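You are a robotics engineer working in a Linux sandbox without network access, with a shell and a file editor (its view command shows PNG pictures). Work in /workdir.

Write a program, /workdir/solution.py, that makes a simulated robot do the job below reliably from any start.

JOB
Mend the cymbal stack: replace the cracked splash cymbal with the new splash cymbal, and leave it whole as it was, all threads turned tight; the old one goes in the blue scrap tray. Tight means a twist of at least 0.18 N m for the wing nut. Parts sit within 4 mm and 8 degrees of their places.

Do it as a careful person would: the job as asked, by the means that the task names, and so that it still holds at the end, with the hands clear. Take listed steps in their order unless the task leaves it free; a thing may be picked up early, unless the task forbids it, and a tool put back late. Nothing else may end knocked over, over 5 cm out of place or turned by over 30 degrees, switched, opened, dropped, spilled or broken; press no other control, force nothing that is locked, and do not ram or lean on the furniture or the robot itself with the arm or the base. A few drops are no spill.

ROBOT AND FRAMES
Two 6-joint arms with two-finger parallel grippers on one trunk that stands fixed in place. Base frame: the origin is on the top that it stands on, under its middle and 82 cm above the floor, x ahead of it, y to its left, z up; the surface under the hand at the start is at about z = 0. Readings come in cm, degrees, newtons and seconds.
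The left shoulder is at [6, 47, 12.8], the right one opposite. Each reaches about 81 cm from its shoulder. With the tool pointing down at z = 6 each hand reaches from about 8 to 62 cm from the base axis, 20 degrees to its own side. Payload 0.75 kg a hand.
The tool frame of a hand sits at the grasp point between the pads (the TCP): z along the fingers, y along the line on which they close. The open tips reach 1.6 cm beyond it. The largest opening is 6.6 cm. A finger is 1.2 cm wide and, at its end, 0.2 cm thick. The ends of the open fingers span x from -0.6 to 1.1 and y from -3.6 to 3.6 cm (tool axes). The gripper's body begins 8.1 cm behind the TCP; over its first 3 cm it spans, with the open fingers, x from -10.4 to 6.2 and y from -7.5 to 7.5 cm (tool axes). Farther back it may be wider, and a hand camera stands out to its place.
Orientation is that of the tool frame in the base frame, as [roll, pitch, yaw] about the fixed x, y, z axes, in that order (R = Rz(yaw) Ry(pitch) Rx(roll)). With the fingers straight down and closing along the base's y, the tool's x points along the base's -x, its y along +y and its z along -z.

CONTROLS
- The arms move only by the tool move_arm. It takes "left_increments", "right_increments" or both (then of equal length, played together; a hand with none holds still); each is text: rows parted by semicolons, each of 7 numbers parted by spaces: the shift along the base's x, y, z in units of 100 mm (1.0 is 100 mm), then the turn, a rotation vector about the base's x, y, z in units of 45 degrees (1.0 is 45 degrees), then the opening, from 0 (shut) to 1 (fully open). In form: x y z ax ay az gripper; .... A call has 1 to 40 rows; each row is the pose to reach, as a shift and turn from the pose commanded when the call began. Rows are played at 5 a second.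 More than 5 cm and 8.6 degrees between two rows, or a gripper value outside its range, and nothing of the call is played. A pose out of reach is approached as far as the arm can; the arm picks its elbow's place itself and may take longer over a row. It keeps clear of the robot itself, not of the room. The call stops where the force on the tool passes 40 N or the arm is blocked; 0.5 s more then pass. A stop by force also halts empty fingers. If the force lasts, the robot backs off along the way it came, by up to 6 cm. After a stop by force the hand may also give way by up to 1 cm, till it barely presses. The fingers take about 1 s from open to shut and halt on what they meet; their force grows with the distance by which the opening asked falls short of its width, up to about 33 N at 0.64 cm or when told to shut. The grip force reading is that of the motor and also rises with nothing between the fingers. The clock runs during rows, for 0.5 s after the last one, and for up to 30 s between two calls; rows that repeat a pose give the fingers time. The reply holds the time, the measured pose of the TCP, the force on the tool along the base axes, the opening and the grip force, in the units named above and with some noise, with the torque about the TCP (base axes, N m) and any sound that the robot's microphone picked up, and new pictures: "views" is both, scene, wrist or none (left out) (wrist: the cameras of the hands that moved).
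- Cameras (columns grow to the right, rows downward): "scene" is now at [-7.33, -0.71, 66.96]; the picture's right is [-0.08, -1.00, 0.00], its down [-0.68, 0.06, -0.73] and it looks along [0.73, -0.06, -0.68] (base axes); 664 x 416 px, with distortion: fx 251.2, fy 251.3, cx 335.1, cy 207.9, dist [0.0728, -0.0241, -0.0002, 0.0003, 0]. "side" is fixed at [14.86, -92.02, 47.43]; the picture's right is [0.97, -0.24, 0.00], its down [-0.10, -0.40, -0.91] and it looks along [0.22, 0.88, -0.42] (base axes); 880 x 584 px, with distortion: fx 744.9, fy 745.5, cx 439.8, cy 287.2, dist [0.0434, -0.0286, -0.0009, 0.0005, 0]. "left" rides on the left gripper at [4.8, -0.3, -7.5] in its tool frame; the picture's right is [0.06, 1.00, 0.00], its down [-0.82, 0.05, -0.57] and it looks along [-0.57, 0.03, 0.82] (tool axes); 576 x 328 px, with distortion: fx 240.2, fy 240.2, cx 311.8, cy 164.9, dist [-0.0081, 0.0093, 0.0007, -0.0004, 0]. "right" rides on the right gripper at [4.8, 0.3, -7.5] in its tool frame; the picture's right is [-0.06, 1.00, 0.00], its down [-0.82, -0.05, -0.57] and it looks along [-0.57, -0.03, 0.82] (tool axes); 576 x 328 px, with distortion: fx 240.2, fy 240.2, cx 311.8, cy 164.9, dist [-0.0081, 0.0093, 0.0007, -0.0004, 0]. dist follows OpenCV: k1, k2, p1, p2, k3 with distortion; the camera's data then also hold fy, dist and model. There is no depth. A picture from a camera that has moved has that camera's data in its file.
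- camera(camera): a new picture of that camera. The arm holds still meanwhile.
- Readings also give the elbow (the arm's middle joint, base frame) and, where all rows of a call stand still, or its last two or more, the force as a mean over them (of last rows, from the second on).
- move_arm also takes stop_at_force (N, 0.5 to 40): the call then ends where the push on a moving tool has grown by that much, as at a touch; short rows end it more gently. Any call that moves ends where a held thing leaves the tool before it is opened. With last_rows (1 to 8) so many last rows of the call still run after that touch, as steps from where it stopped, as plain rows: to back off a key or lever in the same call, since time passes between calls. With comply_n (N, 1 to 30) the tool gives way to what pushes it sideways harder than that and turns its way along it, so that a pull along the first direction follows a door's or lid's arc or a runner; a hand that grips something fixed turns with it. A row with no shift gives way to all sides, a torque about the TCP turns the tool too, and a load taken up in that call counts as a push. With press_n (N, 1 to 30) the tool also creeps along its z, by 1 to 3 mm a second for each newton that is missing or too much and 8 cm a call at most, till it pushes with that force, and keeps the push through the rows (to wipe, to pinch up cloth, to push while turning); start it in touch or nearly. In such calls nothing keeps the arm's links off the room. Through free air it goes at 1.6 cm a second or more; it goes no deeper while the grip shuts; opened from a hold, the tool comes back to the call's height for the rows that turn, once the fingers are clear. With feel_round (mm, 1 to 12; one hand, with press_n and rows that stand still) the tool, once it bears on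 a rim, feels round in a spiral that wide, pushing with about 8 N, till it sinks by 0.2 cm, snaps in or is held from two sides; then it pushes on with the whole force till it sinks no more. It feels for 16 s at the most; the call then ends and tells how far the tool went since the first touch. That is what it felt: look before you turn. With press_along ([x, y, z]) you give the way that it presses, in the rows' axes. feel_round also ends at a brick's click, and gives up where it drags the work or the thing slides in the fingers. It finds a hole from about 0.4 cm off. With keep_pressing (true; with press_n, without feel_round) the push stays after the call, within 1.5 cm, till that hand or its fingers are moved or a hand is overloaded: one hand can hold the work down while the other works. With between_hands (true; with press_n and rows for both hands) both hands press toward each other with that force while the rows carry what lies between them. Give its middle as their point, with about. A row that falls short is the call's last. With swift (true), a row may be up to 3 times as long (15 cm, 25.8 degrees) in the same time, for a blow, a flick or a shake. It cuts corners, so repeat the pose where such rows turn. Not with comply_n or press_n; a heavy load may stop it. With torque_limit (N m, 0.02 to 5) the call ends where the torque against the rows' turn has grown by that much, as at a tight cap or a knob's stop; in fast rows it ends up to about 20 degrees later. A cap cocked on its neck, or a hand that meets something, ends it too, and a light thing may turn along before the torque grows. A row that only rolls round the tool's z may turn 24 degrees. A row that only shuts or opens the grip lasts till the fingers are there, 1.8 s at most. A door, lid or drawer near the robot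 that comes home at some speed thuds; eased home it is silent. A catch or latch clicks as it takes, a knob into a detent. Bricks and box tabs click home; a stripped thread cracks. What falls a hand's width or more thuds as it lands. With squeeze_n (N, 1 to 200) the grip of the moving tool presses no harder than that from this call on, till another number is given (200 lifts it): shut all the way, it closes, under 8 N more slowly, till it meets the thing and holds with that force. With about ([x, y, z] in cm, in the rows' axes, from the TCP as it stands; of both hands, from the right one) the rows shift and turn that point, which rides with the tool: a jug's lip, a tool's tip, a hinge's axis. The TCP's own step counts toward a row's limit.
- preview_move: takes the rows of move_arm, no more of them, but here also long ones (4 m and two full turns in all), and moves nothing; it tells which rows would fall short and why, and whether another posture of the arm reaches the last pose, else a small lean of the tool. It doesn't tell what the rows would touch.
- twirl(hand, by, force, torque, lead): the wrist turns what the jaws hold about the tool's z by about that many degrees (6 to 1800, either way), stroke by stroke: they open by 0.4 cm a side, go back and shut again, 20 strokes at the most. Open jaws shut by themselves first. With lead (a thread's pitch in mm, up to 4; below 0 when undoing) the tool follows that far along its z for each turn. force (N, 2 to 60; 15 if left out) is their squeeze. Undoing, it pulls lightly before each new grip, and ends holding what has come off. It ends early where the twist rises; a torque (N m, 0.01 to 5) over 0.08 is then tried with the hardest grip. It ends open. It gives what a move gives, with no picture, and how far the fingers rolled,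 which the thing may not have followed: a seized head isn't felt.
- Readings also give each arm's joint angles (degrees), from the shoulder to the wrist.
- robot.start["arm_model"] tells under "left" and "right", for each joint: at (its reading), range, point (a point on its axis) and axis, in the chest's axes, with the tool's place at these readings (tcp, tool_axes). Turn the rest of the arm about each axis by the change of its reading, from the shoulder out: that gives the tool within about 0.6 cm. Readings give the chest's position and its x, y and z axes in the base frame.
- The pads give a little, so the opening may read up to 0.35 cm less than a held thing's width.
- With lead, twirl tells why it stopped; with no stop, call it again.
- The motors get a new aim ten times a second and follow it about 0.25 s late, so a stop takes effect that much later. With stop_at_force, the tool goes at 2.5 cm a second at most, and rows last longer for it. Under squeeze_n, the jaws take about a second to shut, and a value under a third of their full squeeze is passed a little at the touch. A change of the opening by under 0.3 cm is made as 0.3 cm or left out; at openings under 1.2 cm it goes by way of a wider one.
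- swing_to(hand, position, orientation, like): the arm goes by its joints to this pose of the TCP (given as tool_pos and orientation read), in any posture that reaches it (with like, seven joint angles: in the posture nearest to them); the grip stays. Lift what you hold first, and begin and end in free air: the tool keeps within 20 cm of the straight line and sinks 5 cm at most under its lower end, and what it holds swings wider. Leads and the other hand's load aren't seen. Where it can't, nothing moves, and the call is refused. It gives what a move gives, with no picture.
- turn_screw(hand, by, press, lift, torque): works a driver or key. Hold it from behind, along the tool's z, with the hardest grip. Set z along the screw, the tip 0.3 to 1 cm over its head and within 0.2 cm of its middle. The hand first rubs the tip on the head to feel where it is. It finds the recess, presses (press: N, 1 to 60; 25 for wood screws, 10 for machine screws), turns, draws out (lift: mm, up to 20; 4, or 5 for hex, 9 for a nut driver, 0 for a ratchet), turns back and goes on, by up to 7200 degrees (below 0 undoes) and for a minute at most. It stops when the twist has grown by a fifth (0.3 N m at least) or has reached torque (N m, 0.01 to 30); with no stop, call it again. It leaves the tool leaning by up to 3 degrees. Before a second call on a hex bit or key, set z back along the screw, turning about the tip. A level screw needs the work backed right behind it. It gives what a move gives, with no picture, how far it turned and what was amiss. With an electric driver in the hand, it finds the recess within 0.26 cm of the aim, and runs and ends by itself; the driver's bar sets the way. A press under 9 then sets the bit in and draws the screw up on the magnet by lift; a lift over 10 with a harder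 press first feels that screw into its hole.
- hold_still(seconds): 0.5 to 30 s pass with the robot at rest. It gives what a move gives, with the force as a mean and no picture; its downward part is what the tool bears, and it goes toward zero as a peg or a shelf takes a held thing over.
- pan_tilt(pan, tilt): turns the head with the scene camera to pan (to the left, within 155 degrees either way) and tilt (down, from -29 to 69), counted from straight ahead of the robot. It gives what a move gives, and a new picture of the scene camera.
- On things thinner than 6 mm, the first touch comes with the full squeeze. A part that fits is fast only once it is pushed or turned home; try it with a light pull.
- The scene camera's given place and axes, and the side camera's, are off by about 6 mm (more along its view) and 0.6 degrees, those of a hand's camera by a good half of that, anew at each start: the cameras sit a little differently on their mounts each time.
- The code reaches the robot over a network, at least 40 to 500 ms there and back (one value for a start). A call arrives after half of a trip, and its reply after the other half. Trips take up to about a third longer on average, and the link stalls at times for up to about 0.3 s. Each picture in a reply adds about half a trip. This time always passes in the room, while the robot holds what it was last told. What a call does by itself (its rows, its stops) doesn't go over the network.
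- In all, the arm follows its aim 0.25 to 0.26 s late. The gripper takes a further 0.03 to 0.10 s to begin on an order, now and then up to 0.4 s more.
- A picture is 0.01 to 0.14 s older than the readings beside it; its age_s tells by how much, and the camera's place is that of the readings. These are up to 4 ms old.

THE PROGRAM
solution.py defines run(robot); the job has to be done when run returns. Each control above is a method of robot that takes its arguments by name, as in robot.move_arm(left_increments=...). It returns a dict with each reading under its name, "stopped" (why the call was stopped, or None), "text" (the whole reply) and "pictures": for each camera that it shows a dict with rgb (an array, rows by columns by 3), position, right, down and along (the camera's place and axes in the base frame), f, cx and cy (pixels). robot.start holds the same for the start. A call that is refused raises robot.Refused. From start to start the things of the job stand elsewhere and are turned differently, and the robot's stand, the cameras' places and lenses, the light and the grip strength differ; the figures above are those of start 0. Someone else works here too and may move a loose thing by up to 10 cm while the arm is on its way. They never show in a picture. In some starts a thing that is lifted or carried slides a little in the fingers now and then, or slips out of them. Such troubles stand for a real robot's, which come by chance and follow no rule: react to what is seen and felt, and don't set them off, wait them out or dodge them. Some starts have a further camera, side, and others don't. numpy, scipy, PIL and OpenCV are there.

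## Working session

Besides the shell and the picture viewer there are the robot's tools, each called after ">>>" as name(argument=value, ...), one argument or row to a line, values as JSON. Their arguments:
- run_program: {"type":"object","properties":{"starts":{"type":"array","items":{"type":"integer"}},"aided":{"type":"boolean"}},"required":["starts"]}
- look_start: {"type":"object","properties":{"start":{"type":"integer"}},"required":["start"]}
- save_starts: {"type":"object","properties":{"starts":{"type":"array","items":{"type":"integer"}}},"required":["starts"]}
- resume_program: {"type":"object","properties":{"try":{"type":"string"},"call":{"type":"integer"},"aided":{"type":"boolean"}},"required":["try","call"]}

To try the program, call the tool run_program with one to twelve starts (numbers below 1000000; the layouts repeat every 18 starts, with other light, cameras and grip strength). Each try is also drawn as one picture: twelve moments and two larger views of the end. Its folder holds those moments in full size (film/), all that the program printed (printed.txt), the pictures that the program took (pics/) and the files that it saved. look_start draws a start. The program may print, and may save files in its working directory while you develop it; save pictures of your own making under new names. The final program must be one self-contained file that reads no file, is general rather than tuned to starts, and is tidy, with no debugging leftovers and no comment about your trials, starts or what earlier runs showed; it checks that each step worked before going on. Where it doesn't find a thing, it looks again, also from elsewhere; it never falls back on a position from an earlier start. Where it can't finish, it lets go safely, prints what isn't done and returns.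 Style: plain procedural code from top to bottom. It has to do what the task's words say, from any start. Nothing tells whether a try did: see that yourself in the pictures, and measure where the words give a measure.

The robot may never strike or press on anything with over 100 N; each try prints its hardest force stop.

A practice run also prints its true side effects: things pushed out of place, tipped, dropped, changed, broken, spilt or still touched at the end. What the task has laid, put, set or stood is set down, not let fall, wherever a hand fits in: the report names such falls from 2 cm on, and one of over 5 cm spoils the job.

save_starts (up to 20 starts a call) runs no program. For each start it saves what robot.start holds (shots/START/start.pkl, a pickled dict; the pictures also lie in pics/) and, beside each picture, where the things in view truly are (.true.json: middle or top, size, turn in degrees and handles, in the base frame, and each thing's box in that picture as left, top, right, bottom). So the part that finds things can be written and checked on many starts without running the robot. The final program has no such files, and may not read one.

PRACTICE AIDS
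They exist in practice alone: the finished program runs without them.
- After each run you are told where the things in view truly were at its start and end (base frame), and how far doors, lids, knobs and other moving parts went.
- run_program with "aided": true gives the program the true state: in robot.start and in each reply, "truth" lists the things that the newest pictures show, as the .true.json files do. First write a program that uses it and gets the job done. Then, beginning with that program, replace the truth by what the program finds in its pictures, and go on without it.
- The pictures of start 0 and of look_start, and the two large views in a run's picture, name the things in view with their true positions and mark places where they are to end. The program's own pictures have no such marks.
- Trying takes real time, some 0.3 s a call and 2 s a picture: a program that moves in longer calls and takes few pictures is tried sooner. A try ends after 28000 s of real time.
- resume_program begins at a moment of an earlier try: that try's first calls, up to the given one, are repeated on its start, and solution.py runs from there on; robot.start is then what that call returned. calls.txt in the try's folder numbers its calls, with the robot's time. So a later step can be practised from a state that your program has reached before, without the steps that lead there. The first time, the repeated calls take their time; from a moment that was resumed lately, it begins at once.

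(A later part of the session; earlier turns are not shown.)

>>> run_program(
  starts=[136,137,138,139,140,141,142,143,144,145],
  aided=true,
)

```text
start 136: the program ran to its end; ended at 839 s after 302 calls; force stops 0; side effects: none; picture: runs/069_start136/film.png
truly, at the start (base frame, cm): new splash cymbal middle [34.3, 21.0, 5.4], turned -90.0 degrees; bell cymbal middle [33.3, -5.0, 10.0], turned -90.0 degrees; wing nut middle [33.3, -5.0, 12.4], turned -90.0 degrees; cracked splash cymbal middle [33.3, -5.0, 7.2], turned -90.0 degrees; scrap top [30.8, -30.0, 1.2], turned -90.0 degrees; cymbal stand middle [33.3, -5.0, 6.9], turned -90.0 degrees; cymbal board middle [30.8, -5.5, 3.8], turned -90.0 degrees; blue scrap tray middle [30.8, -30.0, 2.2], turned -90.0 degrees; cymbal leaflet middle [56.6, -2.9, 13.3], turned -91.0 degrees
truly, at the end (base frame, cm): new splash cymbal middle [33.3, -4.9, 7.2], turned -82.0 degrees; thick felt middle [33.3, -4.9, 9.6], turned -177.0 degrees; bell cymbal middle [33.3, -5.0, 10.0], turned -85.0 degrees; wing nut middle [26.4, -9.2, 2.2], turned -30.0 degrees; cracked splash cymbal middle [32.2, -30.1, 2.4], turned -69.0 degrees; scrap top [30.9, -30.0, 1.2], turned -90.0 degrees; blue scrap tray middle [30.9, -30.0, 2.2], turned -90.0 degrees; cymbal stand middle [33.3, -5.0, 6.9], turned -90.0 degrees; cymbal board middle [30.8, -5.5, 3.8], turned -90.0 degrees
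Setback: dropped on purpose.
Setback: the right arm has no room for the next move.
Setback: the right arm has no room for the next move.
Setback: the right arm has no room for the next move.
Setback: the right arm has no room for the next move.
Setback: the right arm has no room for the next move.
Setback: the right arm has no room for the next move.
Setback: the right arm has no room for the next move.
Setback: the right arm has no room for the next move.
Setback: the right arm has no room for the next move.
Setback: the right arm has no room for the next move.
Setback: the right arm has no room for the next move.
Setback: the right arm has no room for the next move.
Setback: the right arm has no room for the next move.
Setback: the right arm has no room for the next move.
Setback: the right arm has no room for the next move.
Stopped, because too many steps went wrong. Not done: the wing nut is not on the rod; the wing nut is not tight.

start 137: the program ran to its end; ended at 1014 s after 465 calls; force stops 0; side effects: none; picture: runs/069_start137/film.png
truly, at the start (base frame, cm): new splash cymbal middle [29.3, 26.0, 5.4], turned -90.0 degrees; bell cymbal middle [28.3, 0.0, 10.0], turned -90.0 degrees; wing nut middle [28.3, 0.0, 12.4], turned -90.0 degrees; cracked splash cymbal middle [28.3, 0.0, 7.2], turned -90.0 degrees; scrap top [25.8, -25.0, 1.2], turned -90.0 degrees; cymbal stand middle [28.3, 0.0, 6.9], turned -90.0 degrees; cymbal leaflet middle [52.2, -3.4, 13.3], turned -87.0 degrees; blue scrap tray middle [25.8, -25.0, 2.2], turned -90.0 degrees; cymbal board middle [25.8, -0.5, 3.8], turned -90.0 degrees
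truly, at the end (base frame, cm): new splash cymbal middle [28.2, 0.1, 7.2], turned -55.0 degrees; bell cymbal middle [28.2, 0.0, 10.0], turned -75.0 degrees; wing nut middle [28.3, 0.0, 12.3], turned 88.0 degrees; cracked splash cymbal middle [27.2, -24.2, 2.4], turned -71.0 degrees; scrap top [25.8, -25.0, 1.2], turned -90.0 degrees; blue scrap tray middle [25.8, -25.0, 2.2], turned -90.0 degrees
Setback: dropped on purpose.
Done

start 138: the program ran to its end; ended at 1242 s after 525 calls; force stops 0; side effects: none; picture: runs/069_start138/film.png
truly, at the start (base frame, cm): new splash cymbal middle [29.3, 26.0, 5.4], turned -90.0 degrees; bell cymbal middle [28.3, 0.0, 10.0], turned -90.0 degrees; wing nut middle [28.3, 0.0, 12.4], turned -90.0 degrees; cracked splash cymbal middle [28.3, 0.0, 7.2], turned -90.0 degrees; scrap top [25.8, -25.0, 1.2], turned -90.0 degrees; cymbal stand middle [28.3, 0.0, 6.9], turned -90.0 degrees; cymbal leaflet middle [51.9, 0.5, 13.3], turned -91.0 degrees; blue scrap tray middle [25.8, -25.0, 2.2], turned -90.0 degrees; cymbal board middle [25.8, -0.5, 3.8], turned -90.0 degrees
truly, at the end (base frame, cm): new splash cymbal middle [28.3, 0.1, 7.2], turned -79.0 degrees; bell cymbal middle [28.2, 0.1, 10.0], turned -76.0 degrees; wing nut middle [28.3, 0.0, 12.3], turned -65.0 degrees; cracked splash cymbal middle [27.3, -26.0, 2.4], turned -53.0 degrees; scrap top [25.8, -25.0, 1.2], turned -90.0 degrees; blue scrap tray middle [25.8, -25.0, 2.2], turned -90.0 degrees
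Setback: dropped on purpose.
Setback: the wing nut slipped out of the fingers.
Done

start 139: the program ran to its end; ended at 663 s after 280 calls; force stops 0; side effects: none; picture: runs/069_start139/film.png
truly, at the start (base frame, cm): new splash cymbal middle [29.3, 26.0, 5.4], turned -90.0 degrees; bell cymbal middle [28.3, 0.0, 10.0], turned -90.0 degrees; wing nut middle [28.3, 0.0, 12.4], turned -90.0 degrees; cracked splash cymbal middle [28.3, 0.0, 7.2], turned -90.0 degrees; scrap top [25.8, -25.0, 1.2], turned -90.0 degrees; blue scrap tray middle [25.8, -25.0, 2.2], turned -90.0 degrees; cymbal stand middle [28.3, 0.0, 6.9], turned -90.0 degrees; cymbal leaflet middle [52.6, -4.7, 13.3], turned -92.0 degrees; cymbal board middle [25.8, -0.5, 3.8], turned -90.0 degrees
truly, at the end (base frame, cm): new splash cymbal middle [28.3, 0.2, 7.3], turned -75.0 degrees; thick felt middle [19.1, 0.2, 7.6], turned -159.0 degrees; bell cymbal middle [31.0, -51.1, 1.0], turned -80.0 degrees; wing nut middle [15.4, -7.1, 2.2], turned -27.0 degrees; cracked splash cymbal middle [27.2, -24.7, 2.4], turned -71.0 degrees; scrap top [25.8, -25.0, 1.2], turned -90.0 degrees; blue scrap tray middle [25.8, -25.0, 2.2], turned -90.0 degrees
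Setback: dropped on purpose.
Stopped, because the red felt was not found again. Not done: the red felt is not on the rod; the bell cymbal is not on the rod; the wing nut is not on the rod; the wing nut is not tight.

start 140: the program ran to its end; ended at 830 s after 214 calls; force stops 0; side effects: none; picture: runs/069_start140/film.png
truly, at the start (base frame, cm): new splash cymbal middle [34.3, 31.0, 5.4], turned -90.0 degrees; bell cymbal middle [33.3, 5.0, 10.0], turned -90.0 degrees; wing nut middle [33.3, 5.0, 12.4], turned -90.0 degrees; cracked splash cymbal middle [33.3, 5.0, 7.2], turned -90.0 degrees; scrap top [30.8, -20.0, 1.2], turned -90.0 degrees; cymbal stand middle [33.3, 5.0, 6.9], turned -90.0 degrees; blue scrap tray middle [30.8, -20.0, 2.2], turned -90.0 degrees; cymbal board middle [30.8, 4.5, 3.8], turned -90.0 degrees; cymbal leaflet middle [57.3, 10.3, 13.3], turned -89.0 degrees
truly, at the end (base frame, cm): new splash cymbal middle [34.3, 31.0, 5.4], turned -90.0 degrees; bell cymbal middle [33.3, 5.0, 10.0], turned -90.0 degrees; wing nut middle [27.6, 6.1, 10.9], turned 44.0 degrees; cracked splash cymbal middle [33.3, 5.0, 7.2], turned -90.0 degrees; scrap top [30.8, -20.0, 1.2], turned -90.0 degrees; blue scrap tray middle [30.8, -20.0, 2.2], turned -90.0 degrees; cymbal stand middle [33.3, 5.0, 6.9], turned -90.0 degrees; cymbal board middle [30.8, 4.5, 3.8], turned -90.0 degrees
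Setback: dropped on purpose.
Stopped, because the wing nut was not found again. Not done: the new splash is not on the rod; the wing nut is not on the rod; the cracked splash is not in the scrap tray; the wing nut is not tight.

start 141: the program ran to its end; ended at 1178 s after 522 calls; force stops 0; side effects: none; picture: runs/069_start141/film.png
truly, at the start (base frame, cm): new splash cymbal middle [39.3, 21.0, 5.4], turned -90.0 degrees; bell cymbal middle [38.3, -5.0, 10.0], turned -90.0 degrees; wing nut middle [38.3, -5.0, 12.4], turned -90.0 degrees; cracked splash cymbal middle [38.3, -5.0, 7.2], turned -90.0 degrees; scrap top [35.8, -30.0, 1.2], turned -90.0 degrees; blue scrap tray middle [35.8, -30.0, 2.2], turned -90.0 degrees; cymbal stand middle [38.3, -5.0, 6.9], turned -90.0 degrees; cymbal board middle [35.8, -5.5, 3.8], turned -90.0 degrees; cymbal leaflet middle [63.4, 2.6, 13.3], turned -90.0 degrees
truly, at the end (base frame, cm): new splash cymbal middle [38.2, -5.0, 7.2], turned -88.0 degrees; thick felt middle [38.2, -5.0, 9.5], turned -126.0 degrees; bell cymbal middle [38.1, -5.1, 10.0], turned -91.0 degrees; wing nut middle [38.2, -5.1, 12.3], turned 69.0 degrees; cracked splash cymbal middle [37.2, -30.3, 2.4], turned -65.0 degrees; scrap top [35.8, -30.0, 1.2], turned -90.0 degrees; blue scrap tray middle [35.8, -30.0, 2.2], turned -90.0 degrees; cymbal stand middle [38.2, -5.1, 6.9], turned -90.0 degrees
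Setback: dropped on purpose.
Done

start 142: the program ran to its end; ended at 623 s after 232 calls; force stops 0; side effects: none; picture: runs/069_start142/film.png
truly, at the start (base frame, cm): new splash cymbal middle [34.3, 21.0, 5.4], turned -90.0 degrees; bell cymbal middle [33.3, -5.0, 10.0], turned -90.0 degrees; wing nut middle [33.3, -5.0, 12.4], turned -90.0 degrees; cracked splash cymbal middle [33.3, -5.0, 7.2], turned -90.0 degrees; scrap top [30.8, -30.0, 1.2], turned -90.0 degrees; cymbal stand middle [33.3, -5.0, 6.9], turned -90.0 degrees; cymbal board middle [30.8, -5.5, 3.8], turned -90.0 degrees; cymbal leaflet middle [57.7, -3.8, 13.3], turned -92.0 degrees; blue scrap tray middle [30.8, -30.0, 2.2], turned -90.0 degrees
truly, at the end (base frame, cm): new splash cymbal middle [34.3, 21.0, 5.4], turned -90.0 degrees; thick felt middle [33.3, -5.0, 10.1], turned -96.0 degrees; bell cymbal middle [27.2, 2.7, 4.8], turned -124.0 degrees; wing nut middle [20.5, -12.1, 2.2], turned -28.0 degrees; cracked splash cymbal middle [33.4, -5.1, 7.6], turned -91.0 degrees; scrap top [30.8, -30.0, 1.2], turned -90.0 degrees; blue scrap tray middle [30.8, -30.0, 2.2], turned -90.0 degrees; cymbal stand middle [33.3, -5.0, 6.9], turned -90.0 degrees; cymbal board middle [30.8, -5.5, 3.8], turned -90.0 degrees
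Setback: the bell cymbal slipped out of the fingers.
Stopped, because the bell cymbal was not found again. Not done: the new splash is not on the rod; the bell cymbal is not on the rod; the wing nut is not on the rod; the cracked splash is not in the scrap tray; the wing nut is not tight.

start 143: the program ran to its end; ended at 1792 s after 687 calls; force stops 1, the hardest at 40 N; side effects: none; picture: runs/069_start143/film.png
truly, at the start (base frame, cm): new splash cymbal middle [34.3, 31.0, 5.4], turned -90.0 degrees; bell cymbal middle [33.3, 5.0, 10.0], turned -90.0 degrees; wing nut middle [33.3, 5.0, 12.4], turned -90.0 degrees; cracked splash cymbal middle [33.3, 5.0, 7.2], turned -90.0 degrees; scrap top [30.8, -20.0, 1.2], turned -90.0 degrees; blue scrap tray middle [30.8, -20.0, 2.2], turned -90.0 degrees; cymbal stand middle [33.3, 5.0, 6.9], turned -90.0 degrees; cymbal board middle [30.8, 4.5, 3.8], turned -90.0 degrees; cymbal leaflet middle [56.4, 4.2, 13.3], turned -90.0 degrees
truly, at the end (base frame, cm): new splash cymbal middle [33.4, 4.5, 7.2], turned -92.0 degrees; bell cymbal middle [33.4, 4.5, 10.0], turned -76.0 degrees; wing nut middle [20.5, -2.0, 2.2], turned -34.0 degrees; cracked splash cymbal middle [32.4, -20.6, 2.4], turned -55.0 degrees; scrap top [30.8, -20.0, 1.2], turned -90.0 degrees; blue scrap tray middle [30.8, -20.0, 2.2], turned -90.0 degrees; cymbal board middle [30.8, 4.5, 3.8], turned -90.0 degrees; cymbal stand middle [33.6, 4.5, 6.9], turned -85.0 degrees
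Setback: dropped on purpose.
Setback: the red felt is not where it was.
Setback: the left arm finds no clear way.
Setback: the wing nut did not stay where it was set.
Setback: the wing nut did not go over the rod.
Setback: the wing nut did not go over the rod.
Setback: the wing nut did not go over the rod.
Setback: the wing nut did not go over the rod.
Setback: the wing nut did not go over the rod.
Setback: the wing nut did not go over the rod.
Setback: the wing nut did not go over the rod.
Setback: the wing nut did not go over the rod.
Setback: the wing nut did not go over the rod.
Setback: the wing nut did not go over the rod.
Setback: the wing nut did not go over the rod.
Setback: the wing nut did not go over the rod.
Stopped, because too many steps went wrong. Not done: the wing nut is not on the rod; the wing nut is not tight.

start 144: the program ran to its end; ended at 688 s after 277 calls; force stops 0; side effects: none; picture: runs/069_start144/film.png
truly, at the start (base frame, cm): new splash cymbal middle [39.3, 16.0, 5.4], turned -90.0 degrees; bell cymbal middle [38.3, -10.0, 10.0], turned -90.0 degrees; wing nut middle [38.3, -10.0, 12.4], turned -90.0 degrees; cracked splash cymbal middle [38.3, -10.0, 7.2], turned -90.0 degrees; scrap top [35.8, -35.0, 1.2], turned -90.0 degrees; blue scrap tray middle [35.8, -35.0, 2.2], turned -90.0 degrees; cymbal stand middle [38.3, -10.0, 6.9], turned -90.0 degrees; cymbal board middle [35.8, -10.5, 3.8], turned -90.0 degrees; cymbal leaflet middle [61.7, -15.8, 13.3], turned -88.0 degrees
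truly, at the end (base frame, cm): new splash cymbal middle [38.3, -9.9, 7.2], turned -101.0 degrees; thick felt middle [38.3, -10.0, 9.6], turned -150.0 degrees; bell cymbal middle [38.2, -10.0, 10.0], turned -142.0 degrees; wing nut middle [29.2, -11.4, 2.2], turned -65.0 degrees; cracked splash cymbal middle [34.3, -34.6, 2.4], turned -105.0 degrees; scrap top [35.8, -35.0, 1.2], turned -90.0 degrees; blue scrap tray middle [35.8, -35.0, 2.2], turned -90.0 degrees; cymbal stand middle [38.3, -10.0, 6.9], turned -90.0 degrees; cymbal board middle [35.8, -10.5, 3.8], turned -90.0 degrees
Setback: the wing nut is not where it was.
Setback: the right arm has no room for the next move.
Setback: the right arm has no room for the next move.
Setback: the right arm has no room for the next move.
Setback: the right arm has no room for the next move.
Setback: the right arm has no room for the next move.
Setback: the right arm has no room for the next move.
Setback: the right arm has no room for the next move.
Setback: the right arm has no room for the next move.
Setback: the right arm has no room for the next move.
Setback: the right arm has no room for the next move.
Setback: the right arm has no room for the next move.
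Setback: the right arm has no room for the next move.
Setback: the right arm has no room for the next move.
Setback: the right arm has no room for the next move.
Setback: the right arm has no room for the next move.
Stopped, because too many steps went wrong. Not done: the wing nut is not on the rod; the wing nut is not tight.

start 145: the program ran to its end; ended at 1185 s after 505 calls; force stops 0; side effects: none; picture: runs/069_start145/film.png
truly, at the start (base frame, cm): new splash cymbal middle [39.3, 36.0, 5.4], turned -90.0 degrees; bell cymbal middle [38.3, 10.0, 10.0], turned -90.0 degrees; wing nut middle [38.3, 10.0, 12.4], turned -90.0 degrees; cracked splash cymbal middle [38.3, 10.0, 7.2], turned -90.0 degrees; scrap top [35.8, -15.0, 1.2], turned -90.0 degrees; blue scrap tray middle [35.8, -15.0, 2.2], turned -90.0 degrees; cymbal stand middle [38.3, 10.0, 6.9], turned -90.0 degrees; cymbal board middle [35.8, 9.5, 3.8], turned -90.0 degrees; cymbal leaflet middle [62.7, 6.3, 13.3], turned -89.0 degrees
truly, at the end (base frame, cm): new splash cymbal middle [38.2, 10.1, 7.2], turned -90.0 degrees; bell cymbal middle [38.2, 9.9, 10.0], turned -60.0 degrees; wing nut middle [38.3, 10.0, 12.3], turned -54.0 degrees; cracked splash cymbal middle [34.4, -14.1, 2.4], turned -105.0 degrees; scrap top [35.8, -15.0, 1.2], turned -90.0 degrees; blue scrap tray middle [35.8, -15.0, 2.2], turned -90.0 degrees; cymbal stand middle [38.3, 10.0, 6.9], turned -90.0 degrees; cymbal board middle [35.8, 9.5, 3.8], turned -90.0 degrees
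Setback: dropped on purpose.
Done
```

```bash
cd /workdir && ls && wc -l src/*.py
```

```text
__pycache__
build.py
chk.py
dev.py
devtrace.py
empty.py
f1.py
f2.py
f3.py
f4.py
h1.py
h2.py
job.py
kin.py
ks.py
lg.py
lib_final.py
mk
mx
old
ov.py
pics
plot.py
runs
shots
sl.py
solution.py
src
st.py
start0
tools_montage.py
tr
v
vis.py
x1.py
x10.py
x11.py
x12.py
x13.py
x14.py
x15.py
x16.py
x17.py
x18.py
x19.py
x2.py
x20.py
x21.py
x3.py
x4.py
x5.py
x6.py
x7.py
x8.py
x9.py
xb.py
xs.py
xt.py
xt_old.py
  130 src/a_head.py
  232 src/b_arm.py
  177 src/c_room.py
  266 src/d_see.py
  105 src/d_see_parts.py
  124 src/e_learn.py
  172 src/f_find.py
  469 src/g_handle.py
  190 src/h_nut.py
  143 src/z_run.py
 2008 total
```

```bash
cd /workdir && cat src/a_head.py src/z_run.py
```

```text
"""Mend the cymbal stack.

The stack is taken apart from the top (wing nut, bell cymbal, red felt, cracked splash), the
cracked splash is laid in the scrap tray, and the stack is built up again with the new splash.

Lengths are in cm and angles in degrees. A pose is a 4 x 4 matrix in the base frame. The joints
read a few degrees wrong, so each arm first learns its errors by looking at the cymbals.
"""
from itertools import product
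from types import SimpleNamespace

import cv2
import numpy as np
from scipy.spatial import ConvexHull
from scipy.spatial.transform import Rotation

UP = np.array([0.0, 0.0, 1.0])
HANDS = ("left", "right")

# The parts. Places on the board are counted from the foot of the stand's rod, with x away from
# the robot; heights of a part are counted from its lowest point.
MAT_MIDDLE, MAT_SIZE, MAT_TOP = (-2.5, -0.5), (27.6, 73.7), 0.8
TRAY_MIDDLE, TRAY_WIDTH, TRAY_FLOOR, TRAY_TOP = (-2.5, -25.0), 23.4, 1.2, 3.5
NEW_PEG, SPARE_PEG = (1.0, 26.0), (-12.5, 13.0)
ROD_TOP = 13.0
NEW_RIM, SPLASH_RIM, FELT_SEAT, BELL_RIM, NUT_SEAT = 4.24, 6.15, 8.4, 9.13, 11.0
SPLASH = SimpleNamespace(radius=10.0, height=2.2, slope=10.0)
BELL = SimpleNamespace(radius=7.0, height=1.85, slope=12.0)
THREAD_PITCH, THREAD_LENGTH = 0.125, 0.76
# The nut and the felt stand up by themselves from leans up to this.
UPRIGHT = 55.0
# The wrist's reading (N m) at which the nut counts as firm: 0.18, the wrist's friction and a margin.
FIRM = 0.3


class Unfinished(Exception):
    """The job cannot go on."""


class Missed(Exception):
    """A step did not work and can be tried again."""


# ---------------------------------------------------------------------------------- geometry

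def unit(v):
    return np.asarray(v, float) / (np.linalg.norm(v) + 1e-12)


def cross(a, b):
    return np.array([a[1] * b[2] - a[2] * b[1], a[2] * b[0] - a[0] * b[2], a[0] * b[1] - a[1] * b[0]])


def rotation(vector):
    return cv2.Rodrigues(np.radians(np.asarray(vector, float)))[0]


def rotation_vector(matrix):
    return Rotation.from_matrix(matrix[:3, :3]).as_rotvec(degrees=True)


def pose_of(place=(0, 0, 0), axes=np.eye(3)):
    pose = np.eye(4)
    pose[:3, :3], pose[:3, 3] = axes, place
    return pose


def inverse(pose):
    return pose_of(-pose[:3, 3] @ pose[:3, :3], pose[:3, :3].T)


def carry(pose, points):
    return np.asarray(points, float) @ pose[:3, :3].T + pose[:3, 3]


def shifted(pose, shift):
    return pose_of(pose[:3, 3] + shift, pose[:3, :3])


def turning(vector, pivot=(0, 0, 0)):
    axes = rotation(vector)
    return pose_of(pivot - axes @ np.asarray(pivot, float), axes)


def nudge(change, pivot):
    """The motion that turns by change[3:] about the pivot and shifts by change[:3]."""
    return shifted(turning(change[3:], pivot), change[:3])


def change_of(motion, pivot):
    return np.r_[carry(motion, pivot) - pivot, rotation_vector(motion)]


def difference(goal, pose):
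    return np.r_[goal[:3, 3] - pose[:3, 3], rotation_vector(goal[:3, :3] @ pose[:3, :3].T)]


def between(first, last, share):
    return nudge(difference(last, first) * share, first[:3, 3]) @ first


def axes_from(z, x):
    z = unit(z)
    x = unit(x - z * np.dot(x, z))
    return np.column_stack([x, cross(z, x), z])


def heading(azimuth):
    return np.array([np.cos(np.radians(azimuth)), np.sin(np.radians(azimuth)), 0.0])


def azimuth_of(v):
    return np.degrees(np.arctan2(v[1], v[0]))


def angle_between(a, b):
    return np.degrees(np.arctan2(np.linalg.norm(cross(a, b)), np.dot(a, b)))


def angle_about(axis, a, b):
    return np.degrees(np.arctan2(axis @ cross(a, b), a @ b - (a @ axis) * (b @ axis)))


def tool_axes(azimuth, pitch, roll):
    """Fingers toward the azimuth, pitched down; the camera is below at roll 0 and left at 90."""
    z = heading(azimuth) * np.cos(np.radians(pitch)) - UP * np.sin(np.radians(pitch))
    left = heading(azimuth + 90)
    return axes_from(z, cross(left, z) * np.cos(np.radians(roll)) + left * np.sin(np.radians(roll)))


# --------------------------------------------------------------------------------------- the job

def set_up(cell):
    """Raises the hands out of the head's view, finds the board and learns the arms' errors."""
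    if resumed(cell): return  #dev
    cell.arms = {name: set_up_arm(cell.robot.start, name) for name in HANDS}
    set_up_parts(cell)
    take_readings(cell, cell.robot.start)
    for arm in cell.arms.values():
        get_in_step(cell, arm)
        play(cell, arm, in_rows(arm, arm.angles, angles_for(arm, rest_pose(arm))))
    find_board(cell)
    trace("board", cell.board[:3, 3], azimuth_of(cell.board[:3, 0]), cell.head_error[:3, 3], rotation_vector(cell.head_error))  #dev
    for arm in cell.arms.values():
        learn_arm(cell, arm)
        trace("errors", arm.errors)  #dev
        stand_by(cell, arm)


def free_hands(cell):
    return [arm for arm in (nut_arm(cell), other_arm(cell, nut_arm(cell))) if not arm.held]


def hand_for(cell, part):
    if part.is_cymbal:
        return cell.arms["right" if part is cell.cracked else "left"]
    if on_rod(cell, part):
        return free_hands(cell)[0]
    return max(free_hands(cell), key=lambda arm: min(1.3, roomiest(cell, arm, small_grips(cell, arm, part), 1.3).room))


def take(cell, part):
    """Sees to it that a hand holds the part, with the other hand out of its way."""
    arm = holder_of(cell, part) or hand_for(cell, part)
    if arm.held not in (None, part):
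        hand_over(cell, arm)
    stand_by(cell, other_arm(cell, arm))
    if part is cell.nut and on_rod(cell, part):
        unscrew_nut(cell, arm)
    elif not arm.held:
        (pick_cymbal if part.is_cymbal else pick_small)(cell, arm, part)
    return arm


def things_left(cell):
    """What the job still lacks, as far as the places of the parts are known."""
    left = [f"the {part.name} is not on the rod" for part in cell.order if not on_rod(cell, part)]
    left += [f"the {part.name} lies askew" for part in stack_of(cell) if part.is_cymbal and lean_of(part) > 5]
    left += ["the cracked splash is not in the scrap tray"] * (not in_tray(cell, cell.cracked))
    return left + ["the wing nut is not tight"] * (not cell.tight)


def inspect(cell):
    """With both hands clear, looks once more at the cymbals and the tray. Tells whether all is well."""
    for arm in cell.arms.values():
        stand_by(cell, arm)
    see_tray(cell)
    view = look(cell, "scene")
    for part in (cell.bell, cell.new, cell.cracked):
        if not see_again(cell, view, part, 0.3 if on_rod(cell, part) else 1.0):
            part.pose = None
    return not things_left(cell)


def next_step(cell):
    """Does the next thing that the places of the parts call for. Tells whether the job is done."""
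    lost = [part for part in cell.parts if pose_now(cell, part) is None]
    stack = stack_of(cell)
    sound = stack == cell.order[:len(stack)] and not any(part.is_cymbal and lean_of(part) > 5 for part in stack[:-1])
    due = cell.order[len(stack)] if sound and len(stack) < 4 and in_tray(cell, cell.cracked) else None
    spare = [arm for arm in cell.arms.values()
             if arm.held in (cell.nut, cell.felt) and (arm.held is not due or lean_in_hand(due) > UPRIGHT)]
    trace("STEP", [part.name for part in stack], "lost", [part.name for part in lost], "held", [arm.held and arm.held.name for arm in cell.arms.values()])  #dev
    checkpoint(cell, "step")  #dev
    if lost:
        find_part(cell, lost[0])
    elif spare:
        park(cell, spare[0])
    elif not sound:
        take(cell, stack[-1])
    elif not in_tray(cell, cell.cracked):
        lay_in_tray(cell, take(cell, cell.cracked))
    elif stack and stack[-1].is_cymbal and lean_of(stack[-1]) > 2.5:
        nudge_level(cell, free_hands(cell)[0], stack[-1])
    elif due and not holder_of(cell, due):
        take(cell, due)
    elif due:
        put_on_rod(cell, take(cell, due), due.seat + THREAD_LENGTH * (due is cell.nut))
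    elif not cell.tight:
        tighten_nut(cell, nut_arm(cell))
    else:
        return inspect(cell)
    return False


def attempt(cell, action, *arguments):
    """Does the action and returns what it returns, or reports what went wrong with it."""
    try:
        return action(cell, *arguments)
    except (Missed, cell.robot.Refused) as trouble:
        print(f"Setback: {trouble}.")
        trace("MISSED", trouble)  #dev
        cell.setbacks += 1
        return None


def mend(cell):
    for _ in range(80):
        setbacks = cell.setbacks
        if attempt(cell, next_step):
            return
        if cell.setbacks > 15:
            break
        if cell.setbacks > setbacks:
            for arm in cell.arms.values():
                attempt(cell, back_off, arm)
                if arm.held in (cell.nut, cell.felt):
                    attempt(cell, park, arm)
    raise Unfinished("too many steps went wrong")


def put_everything_down(cell):
    for arm, _ in product(cell.arms.values(), range(3)):
        attempt(cell, back_off, arm)
        if arm.held:
            attempt(cell, lay_aside if arm.held.is_cymbal else park, arm)
        attempt(cell, stand_by, arm)


def run(robot):
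    robot = Logged(robot)  #dev
    cell = SimpleNamespace(robot=robot, setbacks=0)
    try:
        set_up(cell)
    except (Unfinished, Missed, robot.Refused) as trouble:
        print(f"Nothing is done: {trouble}.")
        return
    try:
        mend(cell)
        print("Done: the new splash is on the stack, the wing nut is tight, the cracked splash is in the tray.")
    except Unfinished as trouble:
        put_everything_down(cell)
        print(f"Stopped, because {trouble}. Not done: {'; '.join(things_left(cell)) or 'the last check'}.")
```

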